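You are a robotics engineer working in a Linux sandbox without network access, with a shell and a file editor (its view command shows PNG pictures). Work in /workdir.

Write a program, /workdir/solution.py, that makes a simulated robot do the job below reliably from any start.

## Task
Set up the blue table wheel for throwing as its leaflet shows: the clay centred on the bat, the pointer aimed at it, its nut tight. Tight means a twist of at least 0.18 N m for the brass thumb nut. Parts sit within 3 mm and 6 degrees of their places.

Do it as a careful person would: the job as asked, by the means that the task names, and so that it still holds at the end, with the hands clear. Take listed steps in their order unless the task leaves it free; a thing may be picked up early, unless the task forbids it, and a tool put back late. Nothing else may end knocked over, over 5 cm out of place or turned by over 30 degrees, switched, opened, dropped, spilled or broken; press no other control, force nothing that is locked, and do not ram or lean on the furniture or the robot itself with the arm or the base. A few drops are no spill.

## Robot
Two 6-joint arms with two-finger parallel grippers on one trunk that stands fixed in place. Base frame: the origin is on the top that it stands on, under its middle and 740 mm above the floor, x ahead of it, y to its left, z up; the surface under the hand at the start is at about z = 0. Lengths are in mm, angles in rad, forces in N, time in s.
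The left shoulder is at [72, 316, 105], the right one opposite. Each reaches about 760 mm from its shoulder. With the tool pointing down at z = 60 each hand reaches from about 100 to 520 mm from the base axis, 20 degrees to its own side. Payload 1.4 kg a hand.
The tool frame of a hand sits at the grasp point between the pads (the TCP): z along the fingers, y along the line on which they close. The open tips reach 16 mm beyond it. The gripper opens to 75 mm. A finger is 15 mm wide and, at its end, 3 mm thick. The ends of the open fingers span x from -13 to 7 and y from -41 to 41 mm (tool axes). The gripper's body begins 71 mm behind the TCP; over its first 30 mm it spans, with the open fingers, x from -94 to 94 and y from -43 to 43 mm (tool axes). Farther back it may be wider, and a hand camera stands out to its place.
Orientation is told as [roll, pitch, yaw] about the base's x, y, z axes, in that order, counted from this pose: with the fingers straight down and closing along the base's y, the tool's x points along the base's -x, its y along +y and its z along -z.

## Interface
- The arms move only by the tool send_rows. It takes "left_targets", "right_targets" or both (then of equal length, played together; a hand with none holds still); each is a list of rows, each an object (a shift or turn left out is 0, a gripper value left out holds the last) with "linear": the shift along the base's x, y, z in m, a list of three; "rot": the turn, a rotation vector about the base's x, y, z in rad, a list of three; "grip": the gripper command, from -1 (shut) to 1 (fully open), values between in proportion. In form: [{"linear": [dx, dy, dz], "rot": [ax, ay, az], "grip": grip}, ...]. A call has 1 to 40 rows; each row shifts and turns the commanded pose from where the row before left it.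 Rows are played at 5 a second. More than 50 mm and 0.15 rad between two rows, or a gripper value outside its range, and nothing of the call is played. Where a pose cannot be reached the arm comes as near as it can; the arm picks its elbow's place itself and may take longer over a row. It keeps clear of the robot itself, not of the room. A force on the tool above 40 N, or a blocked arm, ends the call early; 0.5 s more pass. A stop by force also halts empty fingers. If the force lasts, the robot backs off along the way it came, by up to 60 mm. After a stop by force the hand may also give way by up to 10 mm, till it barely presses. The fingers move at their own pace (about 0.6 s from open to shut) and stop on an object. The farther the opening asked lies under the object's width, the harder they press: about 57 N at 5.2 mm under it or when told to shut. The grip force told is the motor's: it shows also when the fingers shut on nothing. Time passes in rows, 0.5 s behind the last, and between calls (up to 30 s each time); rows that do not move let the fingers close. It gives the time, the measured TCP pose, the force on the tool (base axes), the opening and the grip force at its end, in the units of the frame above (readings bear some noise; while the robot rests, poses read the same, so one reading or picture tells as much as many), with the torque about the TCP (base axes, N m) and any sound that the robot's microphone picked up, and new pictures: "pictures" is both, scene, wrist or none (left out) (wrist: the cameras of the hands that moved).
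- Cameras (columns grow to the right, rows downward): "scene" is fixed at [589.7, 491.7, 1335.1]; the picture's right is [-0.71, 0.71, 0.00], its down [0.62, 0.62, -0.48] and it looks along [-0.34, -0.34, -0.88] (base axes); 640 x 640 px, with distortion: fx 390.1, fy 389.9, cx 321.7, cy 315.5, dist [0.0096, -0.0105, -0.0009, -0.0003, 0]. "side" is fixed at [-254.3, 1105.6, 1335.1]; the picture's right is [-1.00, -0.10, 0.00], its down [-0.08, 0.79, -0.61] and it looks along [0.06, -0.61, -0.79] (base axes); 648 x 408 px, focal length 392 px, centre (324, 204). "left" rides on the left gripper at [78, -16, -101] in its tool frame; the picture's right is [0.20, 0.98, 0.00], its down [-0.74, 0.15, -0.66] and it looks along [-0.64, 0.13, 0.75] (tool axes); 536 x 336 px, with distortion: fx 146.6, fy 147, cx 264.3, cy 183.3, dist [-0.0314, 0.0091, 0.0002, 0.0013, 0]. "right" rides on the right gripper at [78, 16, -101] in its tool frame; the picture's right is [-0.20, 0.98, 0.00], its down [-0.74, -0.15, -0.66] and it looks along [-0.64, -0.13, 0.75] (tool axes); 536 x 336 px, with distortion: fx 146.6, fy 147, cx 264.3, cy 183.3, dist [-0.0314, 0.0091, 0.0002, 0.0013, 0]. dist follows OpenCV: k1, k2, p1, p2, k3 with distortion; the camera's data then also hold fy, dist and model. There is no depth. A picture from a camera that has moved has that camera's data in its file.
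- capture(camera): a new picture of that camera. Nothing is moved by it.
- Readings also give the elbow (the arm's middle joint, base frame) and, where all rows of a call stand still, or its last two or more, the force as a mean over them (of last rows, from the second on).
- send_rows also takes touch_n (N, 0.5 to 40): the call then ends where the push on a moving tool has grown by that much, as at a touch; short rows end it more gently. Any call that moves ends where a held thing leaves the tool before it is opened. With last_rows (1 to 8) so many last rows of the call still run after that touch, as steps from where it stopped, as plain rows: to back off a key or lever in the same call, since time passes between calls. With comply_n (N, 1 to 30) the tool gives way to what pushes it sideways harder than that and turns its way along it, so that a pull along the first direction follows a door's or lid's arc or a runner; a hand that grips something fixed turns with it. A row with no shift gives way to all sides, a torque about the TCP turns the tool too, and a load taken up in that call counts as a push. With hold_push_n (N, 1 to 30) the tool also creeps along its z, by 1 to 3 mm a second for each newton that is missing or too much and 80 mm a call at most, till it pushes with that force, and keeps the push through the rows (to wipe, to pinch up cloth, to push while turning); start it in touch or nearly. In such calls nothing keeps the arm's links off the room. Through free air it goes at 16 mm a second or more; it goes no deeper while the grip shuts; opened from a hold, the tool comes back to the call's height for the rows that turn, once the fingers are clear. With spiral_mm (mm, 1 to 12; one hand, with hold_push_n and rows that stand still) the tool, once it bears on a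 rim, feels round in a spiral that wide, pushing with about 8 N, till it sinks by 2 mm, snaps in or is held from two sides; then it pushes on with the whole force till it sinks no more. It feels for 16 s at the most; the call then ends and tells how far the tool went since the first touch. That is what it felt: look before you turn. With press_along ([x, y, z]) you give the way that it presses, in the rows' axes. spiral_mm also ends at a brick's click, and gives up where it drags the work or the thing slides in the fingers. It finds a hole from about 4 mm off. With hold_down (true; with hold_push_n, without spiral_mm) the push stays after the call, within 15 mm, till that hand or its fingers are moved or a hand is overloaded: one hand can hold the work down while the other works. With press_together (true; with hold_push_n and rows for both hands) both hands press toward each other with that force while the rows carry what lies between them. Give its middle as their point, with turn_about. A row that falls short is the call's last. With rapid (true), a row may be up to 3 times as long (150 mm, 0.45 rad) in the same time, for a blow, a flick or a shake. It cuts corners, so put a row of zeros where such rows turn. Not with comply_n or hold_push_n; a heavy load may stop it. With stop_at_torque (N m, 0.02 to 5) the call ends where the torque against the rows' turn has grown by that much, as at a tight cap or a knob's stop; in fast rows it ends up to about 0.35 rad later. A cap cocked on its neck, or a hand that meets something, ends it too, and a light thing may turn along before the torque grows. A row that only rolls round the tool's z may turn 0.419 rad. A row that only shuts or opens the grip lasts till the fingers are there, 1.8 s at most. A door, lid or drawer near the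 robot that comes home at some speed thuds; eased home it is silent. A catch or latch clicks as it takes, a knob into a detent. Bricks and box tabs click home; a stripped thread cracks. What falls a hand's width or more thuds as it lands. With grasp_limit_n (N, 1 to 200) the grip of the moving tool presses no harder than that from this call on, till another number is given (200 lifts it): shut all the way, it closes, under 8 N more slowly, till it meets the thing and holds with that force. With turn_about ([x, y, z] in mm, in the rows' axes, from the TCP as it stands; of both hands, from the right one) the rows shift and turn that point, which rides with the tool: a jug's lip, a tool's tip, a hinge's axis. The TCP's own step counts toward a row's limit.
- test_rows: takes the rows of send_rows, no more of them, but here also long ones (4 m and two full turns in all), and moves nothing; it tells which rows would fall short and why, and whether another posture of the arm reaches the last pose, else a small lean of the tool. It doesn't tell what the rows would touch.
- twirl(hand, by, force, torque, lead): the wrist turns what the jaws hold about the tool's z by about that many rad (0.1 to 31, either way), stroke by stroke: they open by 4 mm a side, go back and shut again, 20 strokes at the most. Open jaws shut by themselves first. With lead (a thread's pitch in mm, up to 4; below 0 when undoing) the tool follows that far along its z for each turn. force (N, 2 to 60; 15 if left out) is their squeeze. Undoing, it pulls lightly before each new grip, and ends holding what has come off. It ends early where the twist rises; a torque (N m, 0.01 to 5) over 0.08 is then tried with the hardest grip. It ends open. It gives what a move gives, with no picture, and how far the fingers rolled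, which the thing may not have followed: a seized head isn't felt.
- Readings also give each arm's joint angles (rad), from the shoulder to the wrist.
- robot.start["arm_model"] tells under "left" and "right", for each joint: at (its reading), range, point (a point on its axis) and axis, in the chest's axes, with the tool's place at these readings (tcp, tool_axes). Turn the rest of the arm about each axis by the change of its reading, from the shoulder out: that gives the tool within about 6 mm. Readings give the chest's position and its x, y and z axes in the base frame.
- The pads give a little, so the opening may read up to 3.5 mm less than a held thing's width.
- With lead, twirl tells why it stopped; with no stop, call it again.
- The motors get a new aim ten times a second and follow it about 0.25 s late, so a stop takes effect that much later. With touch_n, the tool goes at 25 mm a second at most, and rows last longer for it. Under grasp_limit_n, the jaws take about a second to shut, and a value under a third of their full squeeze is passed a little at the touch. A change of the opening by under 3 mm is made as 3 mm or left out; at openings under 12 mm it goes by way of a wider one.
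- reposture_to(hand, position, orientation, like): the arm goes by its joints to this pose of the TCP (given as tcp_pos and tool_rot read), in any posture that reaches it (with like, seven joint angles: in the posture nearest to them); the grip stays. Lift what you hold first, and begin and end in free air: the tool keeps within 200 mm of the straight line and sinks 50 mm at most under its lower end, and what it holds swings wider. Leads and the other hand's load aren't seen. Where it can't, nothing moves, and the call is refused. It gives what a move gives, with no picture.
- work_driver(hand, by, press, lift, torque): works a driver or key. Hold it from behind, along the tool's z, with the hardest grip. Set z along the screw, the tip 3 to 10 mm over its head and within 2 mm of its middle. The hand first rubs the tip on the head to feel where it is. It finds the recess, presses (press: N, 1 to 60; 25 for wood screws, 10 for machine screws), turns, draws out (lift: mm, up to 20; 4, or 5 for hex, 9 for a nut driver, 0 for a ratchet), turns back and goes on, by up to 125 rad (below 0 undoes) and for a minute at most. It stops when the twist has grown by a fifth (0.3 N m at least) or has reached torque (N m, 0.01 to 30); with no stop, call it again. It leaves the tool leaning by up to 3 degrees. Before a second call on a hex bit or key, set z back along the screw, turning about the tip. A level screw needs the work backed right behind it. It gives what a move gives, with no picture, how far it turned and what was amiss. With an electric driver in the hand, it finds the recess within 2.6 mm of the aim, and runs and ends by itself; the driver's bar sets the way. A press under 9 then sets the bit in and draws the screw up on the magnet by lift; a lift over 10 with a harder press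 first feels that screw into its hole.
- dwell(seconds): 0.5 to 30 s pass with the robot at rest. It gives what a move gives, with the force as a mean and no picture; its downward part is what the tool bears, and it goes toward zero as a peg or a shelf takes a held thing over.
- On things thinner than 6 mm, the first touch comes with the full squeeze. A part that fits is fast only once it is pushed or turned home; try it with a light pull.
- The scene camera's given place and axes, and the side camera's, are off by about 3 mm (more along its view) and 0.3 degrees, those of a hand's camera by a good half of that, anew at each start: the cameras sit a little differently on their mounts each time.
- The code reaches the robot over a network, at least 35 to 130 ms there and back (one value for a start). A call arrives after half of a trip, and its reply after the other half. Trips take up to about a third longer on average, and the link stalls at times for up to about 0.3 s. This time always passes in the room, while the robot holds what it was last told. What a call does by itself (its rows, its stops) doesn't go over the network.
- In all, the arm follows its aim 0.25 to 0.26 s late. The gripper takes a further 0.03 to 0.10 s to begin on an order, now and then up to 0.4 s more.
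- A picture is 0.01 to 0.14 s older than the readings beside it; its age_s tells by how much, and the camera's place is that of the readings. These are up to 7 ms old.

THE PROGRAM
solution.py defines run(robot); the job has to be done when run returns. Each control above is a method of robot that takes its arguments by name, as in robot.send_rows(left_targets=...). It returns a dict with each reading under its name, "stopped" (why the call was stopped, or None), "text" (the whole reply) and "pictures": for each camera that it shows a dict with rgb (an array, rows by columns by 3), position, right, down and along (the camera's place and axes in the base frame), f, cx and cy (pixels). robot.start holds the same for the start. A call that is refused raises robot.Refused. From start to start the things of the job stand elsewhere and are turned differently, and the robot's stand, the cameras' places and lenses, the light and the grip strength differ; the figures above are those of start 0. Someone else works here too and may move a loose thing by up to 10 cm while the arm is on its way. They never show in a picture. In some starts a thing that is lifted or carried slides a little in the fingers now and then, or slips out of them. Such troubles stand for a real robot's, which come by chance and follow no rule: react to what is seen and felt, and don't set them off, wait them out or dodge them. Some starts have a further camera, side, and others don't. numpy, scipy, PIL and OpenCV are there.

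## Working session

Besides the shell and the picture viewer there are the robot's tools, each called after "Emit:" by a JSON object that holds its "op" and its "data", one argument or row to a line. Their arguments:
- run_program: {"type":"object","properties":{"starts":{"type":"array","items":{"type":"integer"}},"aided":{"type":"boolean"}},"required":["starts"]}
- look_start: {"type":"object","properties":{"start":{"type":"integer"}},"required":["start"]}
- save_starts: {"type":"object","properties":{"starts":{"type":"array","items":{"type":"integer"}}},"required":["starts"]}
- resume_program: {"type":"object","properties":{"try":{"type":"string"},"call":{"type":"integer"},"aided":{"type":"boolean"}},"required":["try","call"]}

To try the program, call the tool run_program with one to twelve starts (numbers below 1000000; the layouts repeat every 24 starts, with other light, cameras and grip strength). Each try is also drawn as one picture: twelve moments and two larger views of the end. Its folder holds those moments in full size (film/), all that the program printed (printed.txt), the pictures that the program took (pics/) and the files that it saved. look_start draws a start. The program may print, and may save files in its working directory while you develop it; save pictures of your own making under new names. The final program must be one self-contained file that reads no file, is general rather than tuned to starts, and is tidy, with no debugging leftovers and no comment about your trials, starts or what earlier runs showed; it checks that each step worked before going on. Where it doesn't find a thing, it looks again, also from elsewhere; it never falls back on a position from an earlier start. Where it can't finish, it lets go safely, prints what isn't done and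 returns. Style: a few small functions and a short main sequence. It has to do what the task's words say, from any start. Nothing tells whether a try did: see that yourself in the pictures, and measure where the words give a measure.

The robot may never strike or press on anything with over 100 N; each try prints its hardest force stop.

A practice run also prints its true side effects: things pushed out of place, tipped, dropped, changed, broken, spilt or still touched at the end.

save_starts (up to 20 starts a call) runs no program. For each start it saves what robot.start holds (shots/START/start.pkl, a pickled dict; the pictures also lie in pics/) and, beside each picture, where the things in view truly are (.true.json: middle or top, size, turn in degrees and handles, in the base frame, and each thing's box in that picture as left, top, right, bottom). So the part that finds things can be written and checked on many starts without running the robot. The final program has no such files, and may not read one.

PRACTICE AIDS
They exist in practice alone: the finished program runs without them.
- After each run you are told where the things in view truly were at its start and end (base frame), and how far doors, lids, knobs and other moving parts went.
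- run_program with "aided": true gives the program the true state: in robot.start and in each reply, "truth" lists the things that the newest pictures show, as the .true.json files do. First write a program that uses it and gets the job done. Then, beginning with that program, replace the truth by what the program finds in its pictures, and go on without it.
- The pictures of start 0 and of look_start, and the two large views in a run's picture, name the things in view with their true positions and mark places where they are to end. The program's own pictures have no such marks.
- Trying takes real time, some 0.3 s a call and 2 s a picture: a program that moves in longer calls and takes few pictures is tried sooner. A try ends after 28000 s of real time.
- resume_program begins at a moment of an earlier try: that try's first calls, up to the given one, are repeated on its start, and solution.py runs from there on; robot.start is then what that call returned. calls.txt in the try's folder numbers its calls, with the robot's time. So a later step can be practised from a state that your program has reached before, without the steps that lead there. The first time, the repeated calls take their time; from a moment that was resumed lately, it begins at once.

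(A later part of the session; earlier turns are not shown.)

```bash
cd /workdir && cat src/75_grasps.py src/85_nut.py src/90_main.py
```

```text
# --------------------------------------------------------------------- grasps

PAD = np.array([(7.1, 0, -40), (7.1, 0, 16), (-3.5, 0, 16), (-53, 0, -40)])


def pinch(point, heading, tilt, depth, lean=0.0):
    """The tool with its pads centred on a point and reaching some depth below it."""
    outline = place(tool((0, 0, 0), 0, tilt), PAD)
    low = outline[:, 2].argmin()
    z = outline[low, 2] + depth
    x = np.mean([np.interp(z, side[:, 2], side[:, 0]) for side in (outline[low::-1], outline[low:])])
    return pose(point, heading * Z) @ spin(lean, X) @ tool((-x, 0, -z), 0, tilt)


class Grasp(NamedTuple):
    tool: np.ndarray   # in the part's frame
    askew: np.ndarray  # the same before the fingers have lined the part up
    point: np.ndarray  # between the pads
    width: float
    cost: float
    lie: np.ndarray    # how the part rests when it is taken so


# The ways in which a part may rest on a level face.
UPRIGHT = np.eye(4)
ROD_SIDE, PIN_OVER = pose(6 * Z, np.pi / 2 * Y), pose(10 * Z, np.pi * Y)
NUT_SIDE, NUT_OVER = pose(13.2 * Z, np.pi / 2 * Y), pose(14.2 * Z, np.pi * Y)
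POINTER_END, POINTER_OVER = pose(11 * Z, -np.pi / 2 * Y), pose(14.8 * Z, np.pi * X)
POINTER_SIDES = [pose(11 * Z, side * np.pi / 2 * X) for side in (1, -1)]
STEEP = range(-40, 56, 5)
SKEWS = -0.2, -0.1, 0.1, 0.2
SPOTS = (0, 220), (-100, -235), (-40, -215), (-30, 290), (-80, 215), (-50, 380)  # from the wheel's middle


def grasps(spots, width, depth, tilts, best_tilt, lie=UPRIGHT, skews=()):
    """All pinches at the spots (point, heading, lean, cost) of a part that rests so."""
    found = []
    for (point, heading, lean, cost), tilt, skew in itertools.product(spots, tilts, (0, *skews)):
        point = np.array(point, float)
        T = inv(lie) @ pinch(place(lie, point), heading, tilt * DEG, depth, lean)
        askew = pose(point + abs(skew) * width / 2 * lie[2, 2] * Z, skew * X) @ pose(-point) @ T
        found.append(Grasp(T, askew, point, width, cost + abs(tilt - best_tilt) / 120 + 0.8 * abs(skew) ** 0.5, lie))
    return found


def around(point, n, first=0.0, cost=0.0):
    return [(point, first + a, 0, cost) for a in turns(n)]


class Kind(NamedTuple):
    """How a part is handled."""
    grasps: list
    gap: float       # from each open finger to the part
    force: float     # the most that it is squeezed with
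    mass: float
    symmetry: int    # how many turns about its axis look the same
    sink: float      # how far it goes down onto its seat
    waits: tuple = (UPRIGHT,)  # how it may be put down between two grasps


KINDS = {
    'pan': Kind(grasps([((118.6 * np.cos(a), 118.6 * np.sin(a), 32), a + side * np.pi / 2, side * 0.185, abs(a - np.pi / 2) / 3)
                        for a in np.arange(30, 151, 10) * DEG for side in (1, -1)], 3.8, 14, range(-10, 51, 10), 15),
                12, 200, 0.15, 1, 16),
    'head': Kind(grasps(around((0, 0, 20), 2, np.pi / 2), 52, 12, range(10, 31, 5), 20) +
                 grasps(around((0, 0, 20), 2, np.pi / 2, 0.6), 52, 12, (0, 5, 35, 40), 20), 8, 200, 0.4, 2, 18),
    'pin': Kind(grasps(around((0, 0, 5), 24), 12, 3, range(0, 61, 10), 10) +
                grasps(around((0, 0, 8), 2) + around((0, 0, 10.5), 2, 0, 0.1), 12, 4, STEEP, -30, ROD_SIDE, (-0.5, -0.25, 0.25, 0.5)) +
                grasps(around((0, 0, 3), 24), 12, 4.5, STEEP, 45, PIN_OVER), 9, 200, 0, 24, 12, (ROD_SIDE,)),
    'bat': Kind(grasps(around((69.5, 0, 9), 2, np.pi / 2) + around((-69.5, 0, 9), 2, np.pi / 2), 17, 7.5, range(-5, 56, 5), 15),
                7.5, 200, 0.2, 2, 10),
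    'ball': Kind(grasps(around((0, 0, 19), 24), 52, 8, range(0, 51, 10), 15), 12, 6, 0.12, 24, 0),
    'post': Kind(grasps([spot for z in (50, 65, 80, 100) for spot in around((0, 0, z), 4, 0, z / 400)], 12, 10, range(30, 81, 5), 45) +
                 grasps([spot for z in (60, 80, 100) for spot in around((0, 0, z), 2, 0, z / 400)], 12, 4, STEEP, -20,
                        ROD_SIDE, (-0.3, 0.3)), 19, 200, 0.05, 4, 30, (ROD_SIDE,)),
    'pointer': Kind(grasps(around((0, 0, 8), 2), 22, 5.5, range(-10, 56, 5), 20, skews=SKEWS) +
                    grasps([spot for x in (30, 45, 60) for spot in around((x, 0, 5), 2, 0, x / 150)], 12, 3.5, range(-10, 56, 5), 20,
                           skews=SKEWS) +
                    grasps(around((40, 0, 5), 2), 12, 4, range(-60, 41, 5), -40, POINTER_END) +
                    grasps(around((45, 0, 5), 2), 12, 4, STEEP, 0, POINTER_OVER) +
                    [g for lie in POINTER_SIDES for g in grasps(around((45, 0, 5), 2), 9, 4, STEEP, 0, lie)],
                    8, 200, 0.02, 1, 26, (UPRIGHT, POINTER_END)),
    'nut': Kind(grasps(around((0, 0, 8.5), 24), 26.4, 4.5, range(10, 56, 5), 25) +
                grasps(around((0, 0, 9.5), 2), 26.4, 4.5, STEEP, -30, NUT_SIDE) +
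                grasps(around((0, 0, 8), 24), 26.4, 3.5, STEEP, 45, NUT_OVER), 10, 200, 0.05, 24, 4.5, (UPRIGHT, NUT_SIDE)),
}


def lies_of(name):
    return list({id(grasp.lie): grasp.lie for grasp in KINDS[name].grasps}.values()) if name in KINDS else [UPRIGHT]


def backed_off(T, name, up=Z):
    """Where the open hand goes after it has let go of a part."""
    return lifted(T, 10) @ pose(-50 * Z) if name == 'post' else pose((50 if name == 'ball' else 32) * up) @ T


def approach(T, grasp, name):
    """Where the open hand waits before it takes a part, which may lean."""
    return backed_off(T, name, (T @ inv(grasp.lie @ grasp.tool))[:3, 2])


def like(T, name):
    return [T @ spin(a) for a in turns(KINDS[name].symmetry)]


def drop_at(spot):
    """A part that is not upright may be let go this far over the top."""
    return 0 if spot[2, 2] > 0.9 else 10


class Hold(NamedTuple):
    merit: float
    arm: Arm
    grasp: Grasp
    opening: float


class Planner:
    """Chooses the hand and the grasp for a part."""

    def __init__(self, cell, part):
        self.cell, self.part, self.kind = cell, part, KINDS[part.name]
        self.solids, self.known = cell.solids([part]), {}

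    def ease(self, hold, T, rise, taking=False):
        if T[2, 2] > 0 or abs(T[2, 1]) > 0.7:
            return -1.0
        key, name = (hold.arm.side, hold.opening, rise, taking, (T.round(2) + 0.0).tobytes()), self.part.name
            ease = 1.0
            for at in (T, lifted(T, max(rise + 7, 16)), approach(T, hold.grasp, name) if taking else backed_off(T, name)):
                if ease > 0:
                    ease = min(ease, hold.arm.ease(at, hold.opening, self.solids))
            self.known[key] = ease

    def sift(self, holds, poses, rise, taking=False):
        """Those of the holds that also serve at one of the poses, best first."""
        rated = [(hold, max(self.ease(hold, T @ (hold.grasp.askew if taking else hold.grasp.tool), rise, taking) for T in poses))
                 for hold in holds]
        return sorted([hold._replace(merit=min(hold.merit, ease - hold.grasp.cost)) for hold, ease in rated if ease > 0],
                      key=lambda hold: -hold.merit)

    def holds(self, lie):
        gap = self.kind.gap if lie is UPRIGHT else 7
        return [Hold(1 - grasp.cost, arm, grasp, grasp.width + 2 * gap)
                for grasp in self.kind.grasps if grasp.lie is lie for arm in self.cell.arms]

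    def takes(self, T):
        """How the part rests at T, and the holds with which it can be taken from there."""
        lie = max(lies_of(self.part.name), key=lambda lie: (T @ inv(lie))[2, 2])
        return lie, self.sift(self.holds(lie), [T], self.kind.sink * (lie is UPRIGHT), taking=True)

    def plan(self, T, seats, detour=True):
        """(merit, hold, spot): the hold for the part at T, and where to put it down if it can't go to a seat in one."""
        now, first = self.takes(T)
        best = max([(hold.merit, hold, None) for hold in self.sift(first, seats, self.kind.sink)[:1]] + [(-9, None, None)],
                   key=lambda way: way[0])
        for lie in self.kind.waits:
            if best[0] < 0.3 and first and (lie is UPRIGHT or now is not UPRIGHT):
                last = self.sift([hold for hold in self.holds(lie) if hold.merit > 0.3], seats, self.kind.sink)[:24]
                for spot in self.spots(lie):
                    onward = self.sift(last, [spot], 0)
                    hither = onward and onward[0].merit - 0.35 > best[0] and self.bring(first[:30 if lie is now else 120], spot)
                    if hither and min(hither[0].merit, onward[0].merit) - 0.35 > best[0]:
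                        best = min(hither[0].merit, onward[0].merit) - 0.35, hither[0], spot
        for spot in self.spots(now, *self.kind.waits) if detour and first and best[1] is None else ():
            hither = self.bring(first[:60], spot)
            if hither and self.plan(spot, seats, False)[0] > -0.3:
                return hither[0].merit, hither[0], spot
        return best

    def drags(self):
        """Ways to draw the part along under the fingertips: merit, arm, the tool against the part and the shift."""
        T, points = self.part.pose, place(self.part.pose, self.part.shape.edges[:, :3])
        top = points[points[:, 2] > points[:, 2].max() - 1.5].mean(0)
        for length, angle in itertools.product((35, 70), turns(16)):
            path = np.outer(np.linspace(0, length, 8), spin(angle)[:3, 0])
            if min(least_gap(points[::3] + shift + 2 * Z, self.solids) for shift in path[1:]) > 0:
                gain = np.log(len(self.takes(pose(path[-1]) @ T)[1]) + 2)
                for arm, heading, tilt in itertools.product(self.cell.arms, turns(12), (-0.3, 0, 0.3, 0.6, 0.9)):
                    tips = pinch(top, heading, tilt, 0)
                    if arm.ease(tips, 0, self.solids) > 0:
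                        ease = min(arm.ease(pose(shift) @ tips, 0, self.solids) for shift in (25 * Z, *path[::-2], path[0]))
                        yield gain * ease * (1 - abs(tilt) / 3), arm, inv(T) @ tips, path[-1]

    def bring(self, holds, spot):
        return self.sift(holds, like(lifted(spot, drop_at(spot)), self.part.name), 0)

    def spots(self, *lies):
        """Free places round the wheel where the part may wait."""
        wheel = self.cell.named('wheel')[0].pose
        for lie, (x, y) in itertools.product(lies, SPOTS):
            centred = pose(-place(lie, self.part.shape.middle) * [1, 1, 0]) @ lie
            for heading in turns(24)[:24 // self.kind.symmetry] if lie is UPRIGHT else turns(12):
                spot = pose(place(wheel, np.array([x, y, 0])) * [1, 1, 0], heading * Z) @ centred
                if self.is_free(spot):
                    yield spot

    def is_free(self, spot):
        points = place(lifted(spot, 16), self.part.shape.points)
        return room(np.c_[points, np.zeros(len(points))], self.solids, 15) > 0.95


# -------------------------------------------------------------------- the nut

NUT_OPENING = 40
NUT_SEAT = 125.5  # over the post's foot; its thread takes 6 mm higher
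POST_PLAY = 4.7 * DEG
TIGHT = 0.33      # N m as read, which leaves 0.18 N m beyond the joints' friction


def on_nut(nut, heading, tilt):
    return pinch(nut.pose[:3, 3] + 8.5 * Z, heading, tilt, 4.5)


def stroke_room(cell, nut):
    """The arm and tilt with which the nut can be turned farthest in one grip, and the headings to go through."""
    solids, runs = cell.solids([nut]), []
    for arm, tilt in itertools.product(cell.arms, np.arange(35, 56, 5) * DEG):
        def easy(heading):
            return min(arm.ease(lifted(on_nut(nut, heading, tilt), h), NUT_OPENING, solids) for h in (2, -6)) > 0.6
        runs += [(arm, tilt, list(run)[:21]) for good, run in itertools.groupby(np.arange(120, -121, -5) * DEG, easy) if good]
    return max(runs, key=lambda run: len(run[2]) - 12 * run[1])


def wring(arm, centre, angle):
    """Turns on in small steps; tells whether the twist came up to a tight one."""
    start = arm.pose
    while offset(start, arm.pose)[5] > angle + 4 * DEG:
        arm.swing(centre, -5 * DEG)
        arm.send([arm.reading] * 2)
        log('   twist', arm.twist)
        if arm.twist > TIGHT:
            return True
    return False


def tighten(cell, nut, post):
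    """Screws the nut down stroke by stroke, then wrings it tight."""
    arm, tilt, headings = stroke_room(cell, nut)
    angle, snug = headings[-1] - headings[0], False
    park(arm.other)
    arm.travel(lifted(on_nut(nut, headings[0], tilt), 25), NUT_OPENING)
    arm.look(nut, post)
    arm.reach(lifted(on_nut(nut, headings[0], tilt), 15))
    for _ in range(int(12 * 2 * np.pi / -angle)):
        nut.loosen([0.1, 0.1, 0.4, 0.003, 0.003, 0], nut.pose)
        post.loosen([0.1, 0.1, 0.1, 0.005, 0.005, 0.02], post.pose)
        arm.look(nut, post)
        log('   NUT', nut.local[2, 3].round(1), snug)
        arm.reach(on_nut(nut, headings[0], tilt), 1.0)
        arm.grip(0, grasp_limit_n=200)
        if arm.opening < 18:
            raise Failed('the fingers missed the nut')
        start, centre = arm.pose, nut.pose[:3, 3]
        tight = snug and wring(arm, centre, angle)
        if not snug:
            snug = bool(arm.swing(centre, angle, 1.5, stop_at_torque=0.2)['stopped'])
        elif not tight:
            snug = False
        arm.grip(NUT_OPENING)
        if tight:
            arm.move(lifted(arm.pose, 25))
            if nut.local[2, 3] > NUT_SEAT + 2:
                raise Failed('the nut jams above the pointer')
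            return
        arm.swing(centre, -offset(start, arm.pose)[5])
    raise Failed('the nut does not come tight')


class Gauge:
    """A hand over the fastened pointer. Pointer and post each have play, and the nut drags both round."""

    def __init__(self, cell, pointer, seat):
        self.pointer, self.post, self.wheel, self.seat = pointer, pointer.parent, pointer.parent.parent, seat
        planner = Planner(cell, pointer)
        holds = [hold._replace(opening=42) for hold in planner.holds(UPRIGHT) if hold.grasp.point[0] > 50 and hold.merit > 0.2]
        holds = planner.sift(holds, [self.wheel.pose @ seat], 0)
        if not holds:
            raise Failed('neither hand can reach the pointer')
        self.hold, self.arm = holds[0], holds[0].arm
        park(self.arm.other)
        self.arm.travel(lifted(self.tool, 25), self.hold.opening)

    @property
    def tool(self):
        return self.wheel.pose @ self.seat @ self.hold.grasp.tool

    def sight(self):
        """How far the pointer is seen to be from its place, and by what angle it misses the clay."""
        self.post.put(self.post.T, [0.3, 0.3, 0.1, 0.01, 0.01, 0.06], self.wheel)
        self.pointer.put(self.pointer.T, [0.3, 0.3, 0.1, 0.003, 0.003, 0.06], self.post)
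        fit = self.arm.look(self.wheel, self.pointer, self.post)[self.pointer]
        miss = offset(self.wheel.pose @ self.seat, self.pointer.pose)
        log('   AIM', round(fit, 2), miss * [1, 1, 1, 57, 57, 57])
        return (norm(miss[:2]), miss[5]) if fit > THERE else (np.nan, np.nan)

    @contextlib.contextmanager
    def pinched(self, force):
        self.arm.reach(self.tool, pace=6, touch_n=10)
        self.arm.grip(0, grasp_limit_n=force)
        yield
        self.arm.grip(self.hold.opening)
        self.arm.move(lifted(self.arm.pose, 25))

    def square(self):
        """Turns a pointer that sits askew on the post back against the post's stop; tells whether it had to."""
        if not self.sight()[1] < -POST_PLAY - 2.5 * DEG:
            return False
        with self.pinched(200):
            for _ in range(8):
                self.arm.swing(self.post.pose[:3, 3], 2.5 * DEG)
                if not self.sight()[1] < POST_PLAY - DEG:
                    break
        return True

    def aim(self):
        """A pinch turns the pointer to the clay, and a short pull stands a leaning post up."""
        for attempt in range(6):
            lean, angle = self.sight()
            if abs(angle) < (1.6 + attempt / 5) * DEG and lean < 1.5 + attempt / 4:
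                return
            with self.pinched(15):
                if lean > 1.5:
                    rim = self.pointer.pose @ pose(-80 * Z)
                    self.arm.move(rim @ spin(-(lean + 3) / 80, Y) @ inv(rim) @ self.arm.pose, pace=2)
        raise Failed('the pointer does not aim at the clay')


def fasten(cell, nut, pointer, seat):
    tighten(cell, nut, pointer.parent)
    if Gauge(cell, pointer, seat).square():
        tighten(cell, nut, pointer.parent)


# --------------------------------------------------------------------- the job

def clay_seat(bat, wheel):
    """The bat has some play on its pins: halfway between its middle and the wheel's axis."""
    return pose(place(inv(bat.pose) @ wheel.pose, bat.pose[2, 3] * Z) * [0.5, 0.5, 0] + 9 * Z)


def leaflet(cell):
    """The steps in their order, each with its name."""
    (wheel,), (head,), (bat,), (ball,), (post,), (pointer,), (nut,) = map(
        cell.named, ('wheel', 'head', 'bat', 'ball', 'post', 'pointer', 'nut'))
    pans, pins = sorted(cell.named('pan'), key=lambda pan: pan.pose[1, 3]), cell.named('pin')
    aimed = lifted(SOCKET, DECK + 110.3) @ spin(np.pi / 2)
    return {
        'first pan half': lambda: install(cell, pans[0], wheel, lifted(spin(np.pi / 2), DECK)),
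        'second pan half': lambda: install(cell, pans[1], wheel, lifted(spin(-np.pi / 2), DECK)),
        'head': lambda: install(cell, head, wheel, pose(94.3 * Z)),
        'first pin': lambda: install(cell, pins[0], head, pose((0, 58.1, 20))),
        'second pin': lambda: install(cell, pins[1], head, pose((0, -58.1, 20))),
        'bat': lambda: install(cell, bat, head, pose(20 * Z)),
        'clay': lambda: install(cell, ball, bat, clay_seat(bat, wheel)),
        'post': lambda: install(cell, post, wheel, lifted(SOCKET, DECK)),
        'pointer': lambda: install(cell, pointer, post, inv(post.T) @ aimed),
        'nut': lambda: install(cell, nut, post, pose((NUT_SEAT + 6) * Z)),
        'tightening the nut': lambda: fasten(cell, nut, pointer, aimed),
        'aiming the pointer': lambda: Gauge(cell, pointer, aimed).aim(),
    }


def wake(cell):
    """Lifts the hands straight up from between the things that they start over."""
    for arm in cell.arms:
        out = unit((arm.pose[:3, 3] - arm.chain.links[0]) * [1, 1, 0])
        arm.move(shifted(arm.pose, np.r_[(230 - arm.pose[2, 3]) * Z + 10 * out, 0.45 * np.cross(out, Z)]), pace=12)


def stand_back(cell):
    """Puts down what is still held and takes both hands clear."""
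    for arm in sorted(cell.arms, key=lambda arm: (bool(arm.held), -arm.pose[2, 3])):
        with contextlib.suppress(Failed, cell.robot.Refused):
            put_away(arm)
            arm.grip(arm.opening + 6)
            park(arm)


def run(robot):
    cell, steps = Cell(robot), {'all of it': None}
    try:
        wake(cell)
        survey(cell)
        steps = leaflet(cell)
        for name in list(steps):
            log('STEP', name)
            steps[name]()
            del steps[name]
    except (Failed, robot.Refused) as trouble:
        log('FAILED', trouble)
        print(f'Stopped: {trouble}. Not done: {", ".join(steps)}.')
    stand_back(cell)
```

```bash
cd /workdir && cat src/10_poses.py src/60_arm.py; cat build.py devhook.py x14.py xdrop.py; cat lg6.sh
```

```text
"""Sets up the blue table wheel in the order of its leaflet.

The edges of the parts' models are matched in the hand cameras' pictures. One
Kalman filter gathers from them where each part is and how far each arm truly
lies from its readings. Lengths are in mm, angles in rad, forces in N.
"""
import contextlib
import copy
import functools
import itertools
from typing import NamedTuple

import cv2
import numpy as np
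from numpy.linalg import inv, norm
from scipy.spatial import ConvexHull
from scipy.spatial.distance import cdist
from scipy.spatial.transform import Rotation

DEG = np.pi / 180
X, Y, Z = np.eye(3)


class Failed(Exception):
    """A step did not work."""


class Lost(Failed):
    """A thing is not where it was taken to be."""

    def __init__(self, thing, how):
        super().__init__(f'the {thing.name} {how}')
        self.thing = thing


# ---------------------------------------------------------------------- poses

def pose(shift=(0, 0, 0), turn=(0, 0, 0)):
    T = np.eye(4)
    T[:3, :3] = cv2.Rodrigues(np.array(turn, float))[0]
    T[:3, 3] = shift
    return T


def step(v):
    return pose(v[:3], v[3:])


def spin(angle, axis=Z):
    return pose(turn=angle * axis)


def lifted(T, height):
    return pose(height * Z) @ T


def offset(A, B):
    """Shift and rotation vector, in the base's axes, that lead from A to B."""
    turn = Rotation.from_matrix(B[:3, :3] @ A[:3, :3].T).as_rotvec()
    return np.r_[B[:3, 3] - A[:3, 3], turn]


def apart(A, B):
    return norm(offset(A, B) * [1, 1, 1, 80, 80, 80])


def shifted(T, v):
    """The pose that the offset v leads to."""
    return pose(T[:3, 3] + v[:3], v[3:]) @ pose(-T[:3, 3]) @ T


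def between(A, B, share):
    return shifted(A, share * offset(A, B))


def place(T, points):
    return points @ T[:3, :3].T + T[:3, 3]


def adjoint(T):
    """Carries a small motion from T's own axes to those that T is given in."""
    A = np.zeros((6, 6))
    A[:3, :3] = A[3:, 3:] = T[:3, :3]
    A[:3, 3:] = np.cross(T[:3, 3], T[:3, :3].T).T
    return A


def unit(v):
    return v / (norm(v, axis=-1, keepdims=True) + 1e-9)


def turns(n):
    return np.arange(n) * 2 * np.pi / n


DOWN = spin(np.pi, Y)


def tool(point, heading, tilt, lean=0.0):
    """The tool with its fingers tilted from straight down toward a heading."""
    return pose(point, heading * Z) @ spin(lean, X) @ spin(-tilt, Y) @ DOWN


# ------------------------------------------------------------------- the arms

PLAY = np.array([0.003, 0.0016, 0.0016, 0.003, 0.003, 0.0035])
# Joint offsets, sag for each N m, play, and the shift and turn of the arm's foot and of its tool.
MODEL_MEAN = np.r_[[0] * 6, [0, 0.0008, 0.0012, 0.004, 0.013, -0.015], [0] * 6, [2, 0, -1.5, 0, -0.015, 0], [0] * 6]
MODEL_SIGMA = np.r_[[0.008, 0.01, 0.012, 0.045, 0.035, 0.04], [0.001, 0.0008, 0.0012, 0.005, 0.007, 0.015], PLAY,
                    [2, 2, 3, 0.005, 0.008, 0.003], [2, 2, 2, 0.006, 0.006, 0.012]]
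NO_LOAD = (0, 0, 0), 0.0


def rows_along(poses, grip):
    rows = [offset(A, B) for A, B in zip(poses, poses[1:])]
    return [dict(linear=list(v[:3] / 1000), rot=list(v[3:]), **({} if grip is None else {'grip': grip})) for v in rows]


def grip_for(opening):
    return None if opening is None else float(np.clip(opening / 37.5 - 1, -1, 1))


def least_gap(points, solids):
    return min([points[:, 2].min()] + [solid.gap(place(to_solid, points)).min() for to_solid, _, solid in solids])


def room(balls, solids, spare=0.0):
    """The least gap from the balls to the table and the solids, as a share of the gap that they need."""
    points, size, need = balls[:, :3], balls[:, 3], 0.5 + balls[:, 3] / 3 + spare
    least = ((points[:, 2] - size) / need).min()
    for entry in solids:
        if isinstance(entry, np.ndarray):
            gap = (cdist(points, entry[:, :3]) - entry[:, 3]).min(1)
            least = min(least, ((gap - size) / need).min())
            continue
        to_solid, middle, solid = entry
        near = norm(points - middle, axis=1) < solid.radius + size + need
        if near.any():
            least = min(least, ((solid.gap(place(to_solid, points[near])) - size[near]) / need[near]).min())
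    return min(least, 1.0)


class Arm:
    """An arm and its hand. Its pose is where the tool truly is, its reading what the motors tell."""

    def __init__(self, cell, side):
        self.cell, self.side, self.belief = cell, side, cell.belief
        self.chain = Chain(1 if side == 'right' else -1)
        self.index = self.belief.add(MODEL_SIGMA)
        self.plays = itertools.cycle([self.belief.add(PLAY) for _ in range(5)] + [self.index[12:18]])
        self.hold, self.payload, self.q, self.balked = None, NO_LOAD, np.zeros(6), []
        self.fingers = {s: Body(self.belief, np.eye(4), parent=self, shape=FINGERS[s], name='finger') for s in FINGERS}
        self.palm = Body(self.belief, np.eye(4), parent=self, shape=PALM, name='palm')
        self.read(cell.robot.start)
        self.assume_errors()
        picture = cell.robot.start['pictures'][side]
        camera = pose(picture['position'])
        camera[:3, :3] = Rotation.from_matrix(np.transpose([picture[k] for k in ('right', 'down', 'along')])).as_matrix()
        self.camera = Body(self.belief, inv(self.reading) @ camera, [1.7] * 3 + [0.003] * 3, self)
        self.gain, self.parked = gain_for(picture), self.bulk(self.lookout(-25 * self.chain.sign))

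    def assume_errors(self):
        """The joints' offsets turn the tool by some degrees, but shift it only a little where it starts."""
        screws, A = self.chain.screws(self.frames), np.eye(30)
        A[18:21, :6] = np.cross(self.reading[:3, 3], screws[3:].T).T - screws[:3]
        self.belief.mean[self.index] = MODEL_MEAN
        self.belief.cov[np.ix_(self.index, self.index)] = A * MODEL_SIGMA ** 2 @ A.T

    def read(self, reply):
        self.reading = pose(reply[self.side + '_tcp_pos'], Rotation.from_euler('xyz', reply[self.side + '_tool_rot']).as_rotvec()) @ DOWN
        self.opening, self.force = reply[self.side + '_grip_width'], np.array(reply[self.side + '_contact_force'])
        self.twist = reply[self.side + '_wrist_torque'][2]
        q, _ = self.chain.joints(self.reading)
        self.belief.fade(self.index[12:18], np.exp(-np.abs(q - self.q) / 0.15), PLAY)
        self.q, self.frames = q, self.chain.frames(q)
        self.loads = self.chain.loads(self.frames, self.payload)
        for side, finger in self.fingers.items():
            finger.T = pose(side * self.opening / 2 * Y)

    def true_pose(self, q, loads):
        offsets, sag, play, foot, tip = self.belief.mean[self.index].reshape(5, 6)
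        return step(foot) @ self.chain.frames(q + offsets + sag * loads + play)[6] @ step(tip)

    @property
    def pose(self):
        return self.true_pose(self.q, self.loads)

    def jacobian(self):
        J, screws = np.zeros((6, len(self.belief.mean))), self.chain.screws(self.frames)
        J[:, self.index] = np.hstack([screws, screws * self.loads, screws, np.eye(6), adjoint(self.pose)])
        return J

    def aim(self, T):
        """The reading at which the tool truly is at T."""
        A = T
        for _ in range(3):
            q, _ = self.chain.joints(A)
            frames = self.chain.frames(q)
            A = frames[6] @ inv(self.true_pose(q, self.chain.loads(frames, self.payload))) @ T
        return A

    def balls(self, frames=None, T=None, opening=None):
        """Balls that fill the arm and its hand, as they are or with the tool at T."""
        frames, T = (self.frames, self.pose) if frames is None else (frames, T)
        hand = place_balls(T, hand_balls(round(self.opening if opening is None else opening), self.chain.sign))
        return np.vstack([hand] + [place_balls(frames[k], balls) for k, balls in ARM_BALLS.items()])

    def lookout(self, azimuth, out=0.0):
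        """The frames with the hand high over the top and its camera looking down."""
        return self.chain.frames(np.array([self.chain.sign * azimuth * DEG, out, 1.35 - out, 1.4, np.pi / 2, 0]))

    def bulk(self, frames):
        """Balls that the other arm keeps out of when this one stands so."""
        upper_arm = place_balls(frames[1], np.array([(0, 0, z, 40 if z > 0 else 62) for z in range(-80, 300, 68)]))
        return np.vstack([self.balls(frames, frames[6], 75)[-17:], upper_arm]) + [0, 0, 0, 65]

    @property
    def other(self):
        return next(arm for arm in self.cell.arms if arm is not self)

    @property
    def held(self):
        return [thing for thing in self.cell.things if thing.parent is self]

    def posture(self, T):
        """The joint angles for a true pose, and how far they and their readings are from the limits."""
        q, margin = self.chain.joints(T)
        return q, min(margin + 0.02, self.chain.joints(self.aim(T))[1]) if -0.02 < margin < 0.25 else margin

    def ease(self, T, opening, solids):
        """How well the arm can stand with its tool at T: 1 is in comfort, below 0 not at all."""
        q, margin = self.posture(T)
        if margin < 0.03:
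            return margin - 0.03
        balls = self.balls(self.chain.frames(q), T, opening)
        from_foot = norm(place(T, self.camera.T[:3, 3])[:2] - self.chain.links[0, :2])
        ease = min((margin - 0.03) / 0.15, max(0.1, from_foot / 50 - 1.7), room(balls, solids + [self.other.parked]))
        return ease * 0.3 ** sum(apart(T, other) < 20 for other in self.balked)

    def travel(self, T, opening=None):
        """Goes to the true pose T in an arc by the joints, clear of everything."""
        for _ in range(3):
            stopped = self.send([self.chain.frames(q)[6] for q in self.route(T, opening)[1:]], opening)['stopped']
            if norm(offset(self.pose, T)[:3]) < 18:
                return
            if stopped:
                break
        self.balked.append(T)
        raise Failed(f'the {self.side} arm was held up on its way ({stopped or "out of reach"})')

    def route(self, T, opening):
        """The lowest arc that has room."""
        solids, best = self.cell.solids(self.held) + [self.other.bulk(self.other.frames)], (-np.inf, None)
        for knots in self.detours(self.aim(T)):
            path = self.arc(knots)
            best = max(best, (self.clearance(path, opening, solids), path), key=lambda b: b[0])
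            if best[0] > 0.85:
                break
        if best[0] < -0.1:
            self.balked.append(T)
            raise Failed(f'no clear way for the {self.side} arm')
        log('   route', round(best[0], 2), max(self.chain.frames(q)[6][2, 3] for q in best[1]).round())
        return best[1]

    def detours(self, reading):
        """Fours of postures that span ever higher ways to a reading: first over both ends, then with the arm drawn in."""
        chance, (goal, _) = np.random.default_rng(0), self.chain.joints(reading)
        for rise in np.linspace(0, 300, 50):
            over = [self.chain.joints(lifted(T, rise * chance.uniform(0.3, 1)))[0] for T in (self.reading, reading)]
            yield np.array([self.q, *over, goal])
        for rise in np.linspace(0.2, 1.6, 100):
            high = np.r_[chance.uniform([-0.7, 0.7, 1.0], [0.3, 1.3, 1.4]), np.pi / 2]
            knots = self.q + np.outer([0, *chance.uniform([0, 0.7], [0.3, 1]), 1], goal - self.q)
            knots[1:3, 1:5] += rise * chance.uniform(0.3, 1, (2, 1)) * (high - knots[1:3, 1:5])
            yield knots

    def arc(self, knots):
        """Postures along the curve that four postures span, a row apart, slow at both ends."""
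        def curve(n):
            t = np.linspace(0, 1, n + 1)[:, None]
            t = t - 0.7 * np.sin(2 * np.pi * t) / (2 * np.pi)
            blend = np.hstack([(1 - t) ** 3, 3 * t * (1 - t) ** 2, 3 * t * t * (1 - t), t ** 3])
            return (blend @ knots).clip(np.minimum(LOWER + 0.13, ends.min(0)), np.maximum(UPPER - 0.13, ends.max(0)))
        ends = knots[::3].clip(LOWER + 0.02, UPPER - 0.02)
        poses = [self.chain.frames(q)[6] for q in curve(12)]
        steps = np.array([offset(A, B) for A, B in zip(poses, poses[1:])])
        return curve(int(12 * max(norm(steps[:, :3], axis=1).max() / 40, norm(steps[:, 3:], axis=1).max() / 0.125)) + 2)

    def clearance(self, path, opening, solids):
        """The room for the arm and its load along a path; it needs more, the farther it is from the ends."""
        frames = [self.chain.frames(q) for q in path]
        load = [np.c_[place(part.local, part.shape.points), np.zeros(len(part.shape.points))] for part in self.held]
        balls, spare = [], []
        for row, (q, F) in enumerate(zip(path[1:], frames[1:])):
            T = self.true_pose(q, self.chain.loads(F, self.payload))
            away = min(apart(F[6], end[6]) for end in (frames[0], frames[-1]))
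            balls.append(np.vstack([self.balls(F, T, opening if row > 1 else None)] + [place_balls(T, b) for b in load]))
            spare.append(np.full(len(balls[-1]), min(0.35 * away, 20)))
        return room(np.vstack(balls), solids, np.concatenate(spare))

    def call(self, control, **options):
        reply = getattr(self.cell.robot, control)(**options)
        for arm in self.cell.arms:
            arm.read(reply)
        return reply

    def send(self, readings, opening=None, **options):
        """Goes through these readings, a row to each; gives the last reply."""
        rows = rows_along([self.reading, *readings], grip_for(opening))
        for k in range(0, len(rows), 40):
            reply = self.call('send_rows', **{self.side + '_targets': rows[k:k + 40]}, **options)
            if self.held and (self.opening < self.hold.grasp.width / 2 or 'left the tool' in (reply['stopped'] or '')):
                raise Lost(self.held[0], 'slipped out of the fingers')
            if reply['stopped']:
                break
        return reply

    def move(self, T, opening=None, pace=25, **options):
        """Goes straight to the true pose T, by pace mm a row."""
        v = offset(self.reading, self.chain.within_range(self.aim(self.chain.within_range(T))))
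        n = int(max(norm(v[:3]) / pace, norm(v[3:]) / 0.12)) + 1
        return self.send([shifted(self.reading, v * (k + 1) / n) for k in range(n)], opening, **options)

    def reach(self, T, within=0.7, **options):
        """Moves to T and takes up what the soft joints leave undone."""
        for share in (1, 0.7, 0.6, 0.6, 0.5):
            reply = self.move(between(self.pose, T, share), **options)
            if reply['stopped'] or norm(offset(self.pose, T) * [1, 1, 0.6, 40, 40, 40]) < within:
                break
        return reply

    def swing(self, centre, angle, sink=0.0, **options):
        """Turns the hand about the upright through a point."""
        start, shares = self.pose, np.linspace(0, 1, int(abs(angle) / 0.1) + 2)[1:]
        poses = [pose(centre - sink * min(4 * s, 1) * Z, angle * s * Z) @ pose(-centre) @ start for s in shares]
        return self.send([self.aim(T) for T in poses], **options)

    def grip(self, opening, **options):
        return self.send([self.reading], opening, **options)

    def frozen(self):
        """The camera, the palm and the fingers, tied to the present posture."""
        still, bodies = copy.copy(self), [copy.copy(body) for body in (self.camera, self.palm, *self.fingers.values())]
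        for body in bodies:
            body.parent = still
        return bodies

    def view(self, picture=None):
        picture = picture or self.grip(None, pictures='wrist')['pictures'][self.side]
        (camera, *hand), others = self.frozen(), self.other.balls()
        return View(picture, self.gain, camera, hand + self.other.frozen()[2:], self.cell.things, others[others[:, 3] > 8])

    def snapshot(self, *wanted):
        """Looks, and gives the view for later use; it keeps the joints' present play to itself."""
        view = self.view()
        self.look(*wanted, view=view)
        self.index = np.r_[self.index[:12], next(self.plays), self.index[18:]]
        self.belief.fade(self.index[12:18], 0, PLAY)
        return view

    def look(self, *wanted, view=None):
        """Takes a picture and learns from all that it shows; gives how well each thing fits."""
        view = view or self.view()
        if self.opening > 60 and not self.held:
            for finger in view.hand[1:3]:
                view.observe(finger)
        eye = self.camera.pose[:3, 3]
        near = [b for b in self.cell.things if b not in wanted and norm(b.pose[:3, 3] - eye) < 450 + b.shape.radius]
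        return {body: view.observe(body, body in wanted) for body in [*wanted, *near]}


import glob,sys,re
def source(upto='99'): return ''.join(open(f).read() for f in sorted(glob.glob('/workdir/src/[0-9]*.py')) if f.split('/')[-1][:2]<=upto)
if __name__=='__main__':
    s=source().rstrip()+'\n'
    if not sys.argv[1:]:
        s=s.replace("except Failed as trouble:\n            log('NOTE', trouble)\n","except Failed:\n")
        s=re.sub(r'(?m)^ *log\(.*\n','',s)
    for f in sys.argv[1:]: s+='\n\n'+open(f).read()
    open('/workdir/solution.py','w').write(s); compile(s,'solution.py','exec'); print(len(s.splitlines()),'lines')
exec(open('/workdir/devlib.py').read())
LOGF=open('log.txt','w',buffering=1); REC=[]; os.makedirs('ov',exist_ok=True)
def log(*a): print(*a,file=LOGF)
START=int(os.getcwd().split('start')[-1].split('_')[0]) if 'start' in os.getcwd() else -1
_call=Arm.call
def call(self,control,**o):
    before=self.reading; r=_call(self,control,**o); k=len(REC)
    pics={s:{**p,'rgb':cv2.imencode('.png',p['rgb'])[1]} for s,p in (r.get('pictures') or {}).items() if s in('left','right')}
    REC.append((control,o,{**r,'pictures':pics})); h=self.side
    if 'pictures' not in o:
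        rows=o.get(h+'_targets',[]); want=sum((np.array(x['linear'])*1000 for x in rows),np.zeros(3))
        extra=[x for x in r['text'].split('\n') if x and not x.startswith(('left_','right_','time:','chest','head pan','stops so far')) and 'allow a turn' not in x]
        log(f"{k} t{r['time']} {h[0]} n{len(rows)}",{a:b for a,b in o.items() if 'targets' not in a} or '','at',self.pose[:3,3].round(1),'want',want.round(1),'lag',(self.reading[:3,3]-before[:3,3]-want).round(1),'F',self.force,'M',r[h+'_wrist_torque'],'w',self.opening,r[h+'_finger_force'],r['stopped'] or '',extra or '')
    return r
Arm.call=call
_look=Arm.look; _match=View.match; SNAP={}; MAH={}
def match(self,body,thorough):
    m=_match(self,body,thorough); A=body.motion_against(self.camera); C=A@body.belief.cov@A.T
    g=m.pull+m.information@m.move; MAH[body]=np.sqrt(max(0,g@np.linalg.pinv(m.information+m.information@C@m.information,1e-12)@g)); return m
View.match=match
def look(self,*wanted,view=None):
    view=view or self.view(); k=len(REC)-1; SNAP[k]=snapshot(self,wanted); before=self.pose; was={b:b.local for b in self.cell.things}; fit=_look(self,*wanted,view=view)
    def mv(b):
        d=offset(was[b],b.local); return f'({d[:3].round(1)}{norm(d[3:])/DEG:.1f})' if norm(d[:3])>.8 or norm(d[3:])>.02 else ''
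    log(f'   look{k} {self.side[0]}',(offset(before,self.pose)*[1,1,1,57.3,57.3,57.3]).round(1),' '.join(f"{b.name[:4].upper() if b in wanted else b.name[:4]}{'*' if b.parent is self else ''}:{f:.2f}{f'!{MAH[b]:.0f}' if MAH[b]>4.5 and f>SEEN else ''}{mv(b)}" for b,f in fit.items() if f>0 or b in wanted))
    truth_log(self,wanted)
    cv2.imwrite(f'ov/{k:03d}.jpg',overlay(view,[b for b in fit if fit[b]>0],2,fit),[1,88]); return fit
Arm.look=look
def truth_log(arm,wanted):
    tr=REC[-1][2].get('truth'); W=arm.cell.named('wheel')
    if not tr or not W or not wanted: return
    e=[f'{b.name} {truth_error(b,W[0],tr,START)}' for b in wanted if b.name in CENTRE]
    log('      ERR',*e)
def dump(): pickle.dump((REC,SNAP),open('rec.pkl','wb'))
_init=Cell.__init__
def init(self,robot):
    _init(self,robot); REC.append(('start',{},{**robot.start,'pictures':{s:{**p,'rgb':cv2.imencode('.png',p['rgb'])[1]} for s,p in robot.start['pictures'].items() if s in('left','right')}}))
Cell.__init__=init
go=run
def run(robot):
    try: go(robot)
    except Failed as e: log('FAILED',e); print('FAILED',e)
    finally: dump()
def resumed(robot,run,k):
    cell,arm,view,wanted=restore(run,k); cell.robot=robot; cell.missing=[]; del REC[1:]
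    for a in cell.arms: a.read(robot.start)
    _look(arm,*wanted,view=view); return cell,arm
_find=find_again; _best=best_pose
def best_pose(cell,part,views,point,reach,seats):
    t=time.time(); f=_best(cell,part,views,point,reach,seats); log('   HUNT',part.name,len(views),point.round(),reach,'->',round(f,2),show(part.pose),f'{time.time()-t:.0f}s'); truth_log(cell.arms[0],[part])
    for v in views[-3:]: cv2.imwrite(f'ov/h{len(REC):03d}_{views.index(v)}.jpg',overlay(v,[part],2),[1,88])
    return f
def find_again(cell,part,seats=()):
    _find(cell,part,seats); log('   FOUND',part.name,show(part.pose)); truth_log(cell.arms[0],[part])
def rehold(arm):
    part=arm.held[0]; g=min(KINDS[part.name].grasps,key=lambda g:apart(g.tool,inv(part.local)))
    arm.hold=Hold(1,arm,g,g.width+2*KINDS[part.name].gap); return arm.hold,part
def go(robot):
    run,name,k,v,stepname={112:('046_start112','pin',417,[414.0,-249.5,6.2,91.2,51.9,-91.3],'second pin'),115:('046_start115','nut',970,[469,-115.1,.3,0,0,20.1],'nut'),135:('046_start135','pointer',979,[579.8,628.5,12.9,-71.8,-70.1,74.1],'pointer')}[START]
    cell,arm=resumed(robot,run,k); cell.things.append(Body(cell.belief,pose(v[:3],np.radians(v[3:])),[1,1,.3,.01,.01,.01],None,SHAPES[name],name))
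    log('STEP',stepname); leaflet(cell)[stepname](); stand_back(cell)
DROP=dict(left=None,done={}); _send=Arm.send; _grasped=grasped; DICE=np.random.default_rng(START+1000)
def grasped(hold,part):
    _grasped(hold,part); DROP['left']=None
    if DROP['done'].get(part,0)<1: DROP['left']=int(DICE.integers(3,17)); DROP['done'][part]=DROP['done'].get(part,0)+1
def send(self,readings,opening=None,**o):
    if self.held and DROP['left'] is not None and 'pictures' not in o:
        j=DROP['left']
        if j<len(readings):
            rows=rows_along([self.reading,*(list(readings)+[readings[-1]]*3)[:j+3]],None); rows[j]['grip']=grip_for(self.opening+16); DROP['left']=None
            r=self.call('send_rows',**{self.side+'_targets':rows}); log('NOTE DROP',self.held[0].name,self.pose[:3,3].round())
            raise Lost(self.held[0],'slipped out of the fingers')
        DROP['left']-=len(readings)
    return _send(self,readings,opening,**o)
Arm.send=send
def go(robot):
    cell=Cell(robot); wake(cell); survey(cell); steps=leaflet(cell)
    for name in list(steps)[:10]:
        log('STEP',name)
        try: steps[name]()
        except Failed as e:
            log('FAILED',e); print('FAILED',name,e); stand_back(cell)
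            if name in('head','bat','post'): break
    stand_back(cell)
#!/bin/bash
# one line per step
for d in runs/$1*; do echo "== $d"; grep -E "^(STEP|PLAN|NOTE|FAILED)|HUNT" $d/log.txt | sed -E 's/ +/ /g; s/\[ /[/g; s/^PLAN [a-z]+ ([a-z])[a-z]+ ([-0-9.]+) ([A-Z]).*/\1\2\3/; s/NOTE the [a-z]+ slipped out of the fingers/SLIP/; s/NOTE DROP [a-z]+/DROP/; s/ HUNT [a-z]+ ([0-9]) .*-> ([0-9.]+) .*ERR [a-z]+ (.*)/H\1:\2\3/; s/ HUNT [a-z]+ ([0-9]) .*-> ([0-9.]+) .*/H\1:\2/; s/^NOTE (the )?/!/; s/^STEP /\n/' | sed -E '/^H/s/([[ ]-?[0-9]+)\.[0-9]?/\1/g' | tr '\n' '~' | sed -E 's/~~/\n/g; s/~/ /g; s/\] SLIP/]/g'; echo; done
```

```bash
cd /workdir && cat h5.py; cat devlib.py | head -80; cat t7.py
```

```text
import sys; A=sys.argv[1:]; exec(open('h2.py').read().split("if __name__=='__main__':\n")[0])
for run in A:
    out=[]
    for i,((name,ks,point,reach),(fit,T,err)) in enumerate(zip(hunts(run),results(run))):
        if name not in('pin','post','pointer','nut','ball') or sum(o[0]==name for o in out)>=14: continue
        cell,part,views,truth=setup(run,name,ks); st=int(run.split('start')[1])
        f=best_pose(cell,part,views,point,reach,[(h,pose((0,y,20))) for h in cell.named('head') for y in (58.1,-58.1) if name=='pin']+[(h,pose(at)) for h in cell.named('rack') for n,at in IN_RACK if n==name]); e=truth_error(part,cell.named('wheel')[0],truth,st)
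        ok=lambda e:'+' if e is not None and norm(e[:3])<6 else '-'
        out.append((name,f"{i}{name[:3]}{len(ks)} {ok(err)}{fit*100:.0f}>{ok(e)}{f*100:.0f}"))
    print(run,' | '.join(o[1] for o in out),flush=True); _RUNS.clear()
import pickle,json,time,os
np.set_printoptions(precision=2,suppress=True,linewidth=200)
def truth_poses(things):
    out=[]
    for t in things:
        c=np.array(t['centre'],float); y=np.radians(t['yaw']); n=t['name']; z0=t['foot_top_z'][0]
        k={'splash pan half':('pan',0,(0,-61.5),0),'aluminium head':('head',90,(0,0),0),'small red bat':('bat',90,(0,0),0),'stiff clay ball':('ball',0,(0,0),0),'bat pin':('pin',0,(0,0),12),
           'gauge post':('post',0,(0,0),0),'gauge pointer':('pointer',180,(-44.5,0),0),'brass thumb nut':('nut',0,(0,0),0),'table wheel':('wheel',90,(0,0),0),'pin rack':('rack',90,(0,0),0)}.get(n)
        if k: out.append((k[0],pose((c[0],c[1],z0+k[3]),(y+np.radians(k[1]))*Z)@pose((*k[2],0))))
    return out
def layout_truth(n):
    import glob
    n%=24; seen={}
    for f in sorted(glob.glob(f'/workdir/shots/{n}/pics/*.true.json')):
        for t in json.load(open(f))['things']: seen[t['name'],tuple(t['centre'])]=t
    out=truth_poses(seen.values()); names=[k for k,_ in out]
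    if 'wheel' not in names: out.append(('wheel',pose((380,430 if n==15 else 230 if n in(0,1,4,9,10,11,12,14) else 130,0))))
    return sorted(out,key=lambda o:o[0]!='wheel')
def overlay(view,bodies,sc=2,fit=None,colour=(0,255,0)):
    im=cv2.resize((255*(view.image[:,:,::-1]/255)**.7).astype(np.uint8),None,fx=sc,fy=sc,interpolation=cv2.INTER_CUBIC)
    for b in bodies:
        E=view.edges(b,b.pose)
        if len(E):
            for u,v in (view.pixels(place(inv(view.camera.pose)@b.pose,E[:,:3]))+.5)*sc-.5: cv2.circle(im,(int(round(u)),int(round(v))),0 if sc<4 else 1,colour if not fit or fit.get(b,0)>SEEN else (0,0,255),-1)
    return im
def sd(b,other=None):
    A=b.motion_against(other); C=A@b.belief.cov@A.T; return np.sqrt(np.diag(C))*[1,1,1,57.3,57.3,57.3]
def show(T): return np.r_[T[:3,3],np.degrees(Rotation.from_matrix(T[:3,:3]).as_rotvec())].round(1)
def snapshot(arm,wanted):
    c=arm.cell; nodes=c.arms+c.things
    return dict(mean=c.belief.mean.copy(),cov=c.belief.cov.astype(np.float64),side=arm.side,idx=[(a.index,a.camera.index) for a in c.arms],payload=[a.payload for a in c.arms],wanted=[c.things.index(w) for w in wanted],
        things=[(b.name,[k for k,v in ALLSH().items() if v is b.shape][0],b.T.copy(),b.index,nodes.index(b.parent) if b.parent else None) for b in c.things])
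def decode(r): return {**r,'pictures':{s:{**p,'rgb':cv2.imdecode(p['rgb'],1)} for s,p in r['pictures'].items()}}
_RUNS={}
def restore(run,k):
    import glob
    if run not in _RUNS: _RUNS[run]=pickle.load(open(glob.glob(f'/workdir/runs/{run}*')[0]+'/rec.pkl','rb'))
    REC,SNAP=_RUNS[run]; S=SNAP[k]
    class R: start=decode(REC[0][2])
    c=Cell(R); r=decode(REC[k][2])
    for a,p in zip(c.arms,S['payload']): a.payload=p; a.read(r)
    for a,(i,j) in zip(c.arms,S.get('idx') or [(np.arange(o,o+30),np.arange(o+30,o+36)) for o in (0,36)]): a.index,a.camera.index=i,j
    c.things.clear()
    for n,sh,T,i,p in S['things']: b=Body(c.belief,T,(),None,ALLSH()[sh],n); b.index=i; c.things.append(b)
    for b,(n,sh,T,i,p) in zip(c.things,S['things']): b.parent=None if p is None else (c.arms+c.things)[p]
    c.belief.mean,c.belief.cov=S['mean'].copy(),S['cov'].copy(); arm=[a for a in c.arms if a.side==S['side']][0]
    return c,arm,arm.view(r['pictures'][arm.side]),[c.things[i] for i in S['wanted']]
def ALLSH(): return {**SHAPES,'BENCH':BENCH,'TRUNK':TRUNK,'REST':REST}

CENTRE={'post':('gauge post',(0,0,68)),'pin':('bat pin',(0,0,-1)),'head':('aluminium head',(0,0,10)),'bat':('small red bat',(0,0,4.5)),'ball':('stiff clay ball',(0,0,22.1)),'nut':('brass thumb nut',(0,0,7.1)),'pointer':('gauge pointer',(44.5,0,7.4)),'pan':('splash pan half',(0,61.5,20)),'rack':('pin rack',(0,0,15))}
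def truth_error(b,wheel,tr,start):
    n=start%24; Wt=pose((380,430 if n==15 else 230 if n in(0,1,4,9,10,11,12,14) else 130,0)); name,c=CENTRE[b.name]; T=Wt@inv(wheel.pose)@b.pose; p=place(T,np.array(c,float))
    c=[t for t in tr if t['name']==name]
    if not c: return None
    t=min(c,key=lambda t:norm(p-t['centre'])); return np.r_[p-t['centre'],np.degrees(np.arccos(min(1,T[2,2]))),t['tilt']].round(1)
import build,sys; exec(build.source('90')); exec(open('devlib.py').read())
def log(*a): pass
def desc(T):
    z=T[:3,2]; y=T[:3,1]; h=np.degrees(np.arctan2(-y[0],y[1])); return f'h{h:.0f}t{np.degrees(np.arctan2(z@[np.cos(h*DEG),np.sin(h*DEG),0],-z[2])):.0f}'
def world(n):
    class R: start=pickle.load(open(f'shots/{n}/start.pkl','rb'))
    cell=Cell(R)
    for k,T in layout_truth(n):
        for b in [b for b in cell.missing if b.name==k][:1]: b.put(T,[1]*6); cell.enter(b)
    return cell
def fake_install(cell,part,base,seat):
    global out
    out+=f' |{part.name[:4]}'
    for leg in range(3):
        m,hold,spot=Planner(cell,part).plan(part.pose,like(base.pose@seat,part.name))
        if not hold: out+=' NONE'; break
        out+=f' {hold.arm.side[0]}{m:.2f}'
        if spot is None: break
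        out+=f' via{spot[:2,3].round()}'.replace('. ',',').replace('.]',']'); part.put(spot,[1]*6)
    part.put(seat,[1]*6,base)
def fake_tighten(cell,nut,pointer,seat):
    global out
    a,t,H=stroke_room(cell,nut); out+=f' |{a.side[0]} t{t/DEG:.0f} {(H[0]-H[-1])/DEG:.0f}'
def fake_aim(cell,pointer,seat):
    global out; post=pointer.parent
    P=Planner(cell,pointer); h=P.sift([h._replace(opening=42) for h in P.holds(UPRIGHT) if h.grasp.point[0]>50],[post.parent.pose@seat],0); out+=f' |aim {h[0].arm.side[0]}{h[0].merit:.2f}' if h else ' NONE'
    return type('G',(),dict(aim=lambda:0))
if __name__=='__main__':
    install,fasten,Gauge=fake_install,fake_tighten,fake_aim
    for n in map(int,sys.argv[1:]) if sys.argv[1:] else range(24):
        cell=world(n); out=f'{n} wy{cell.named("wheel")[0].pose[1,3]:.0f}'
        if cell.missing: print(n,'no truth for',[b.name for b in cell.missing]); continue
        for f in leaflet(cell).values(): f()
        print(out,flush=True)
```

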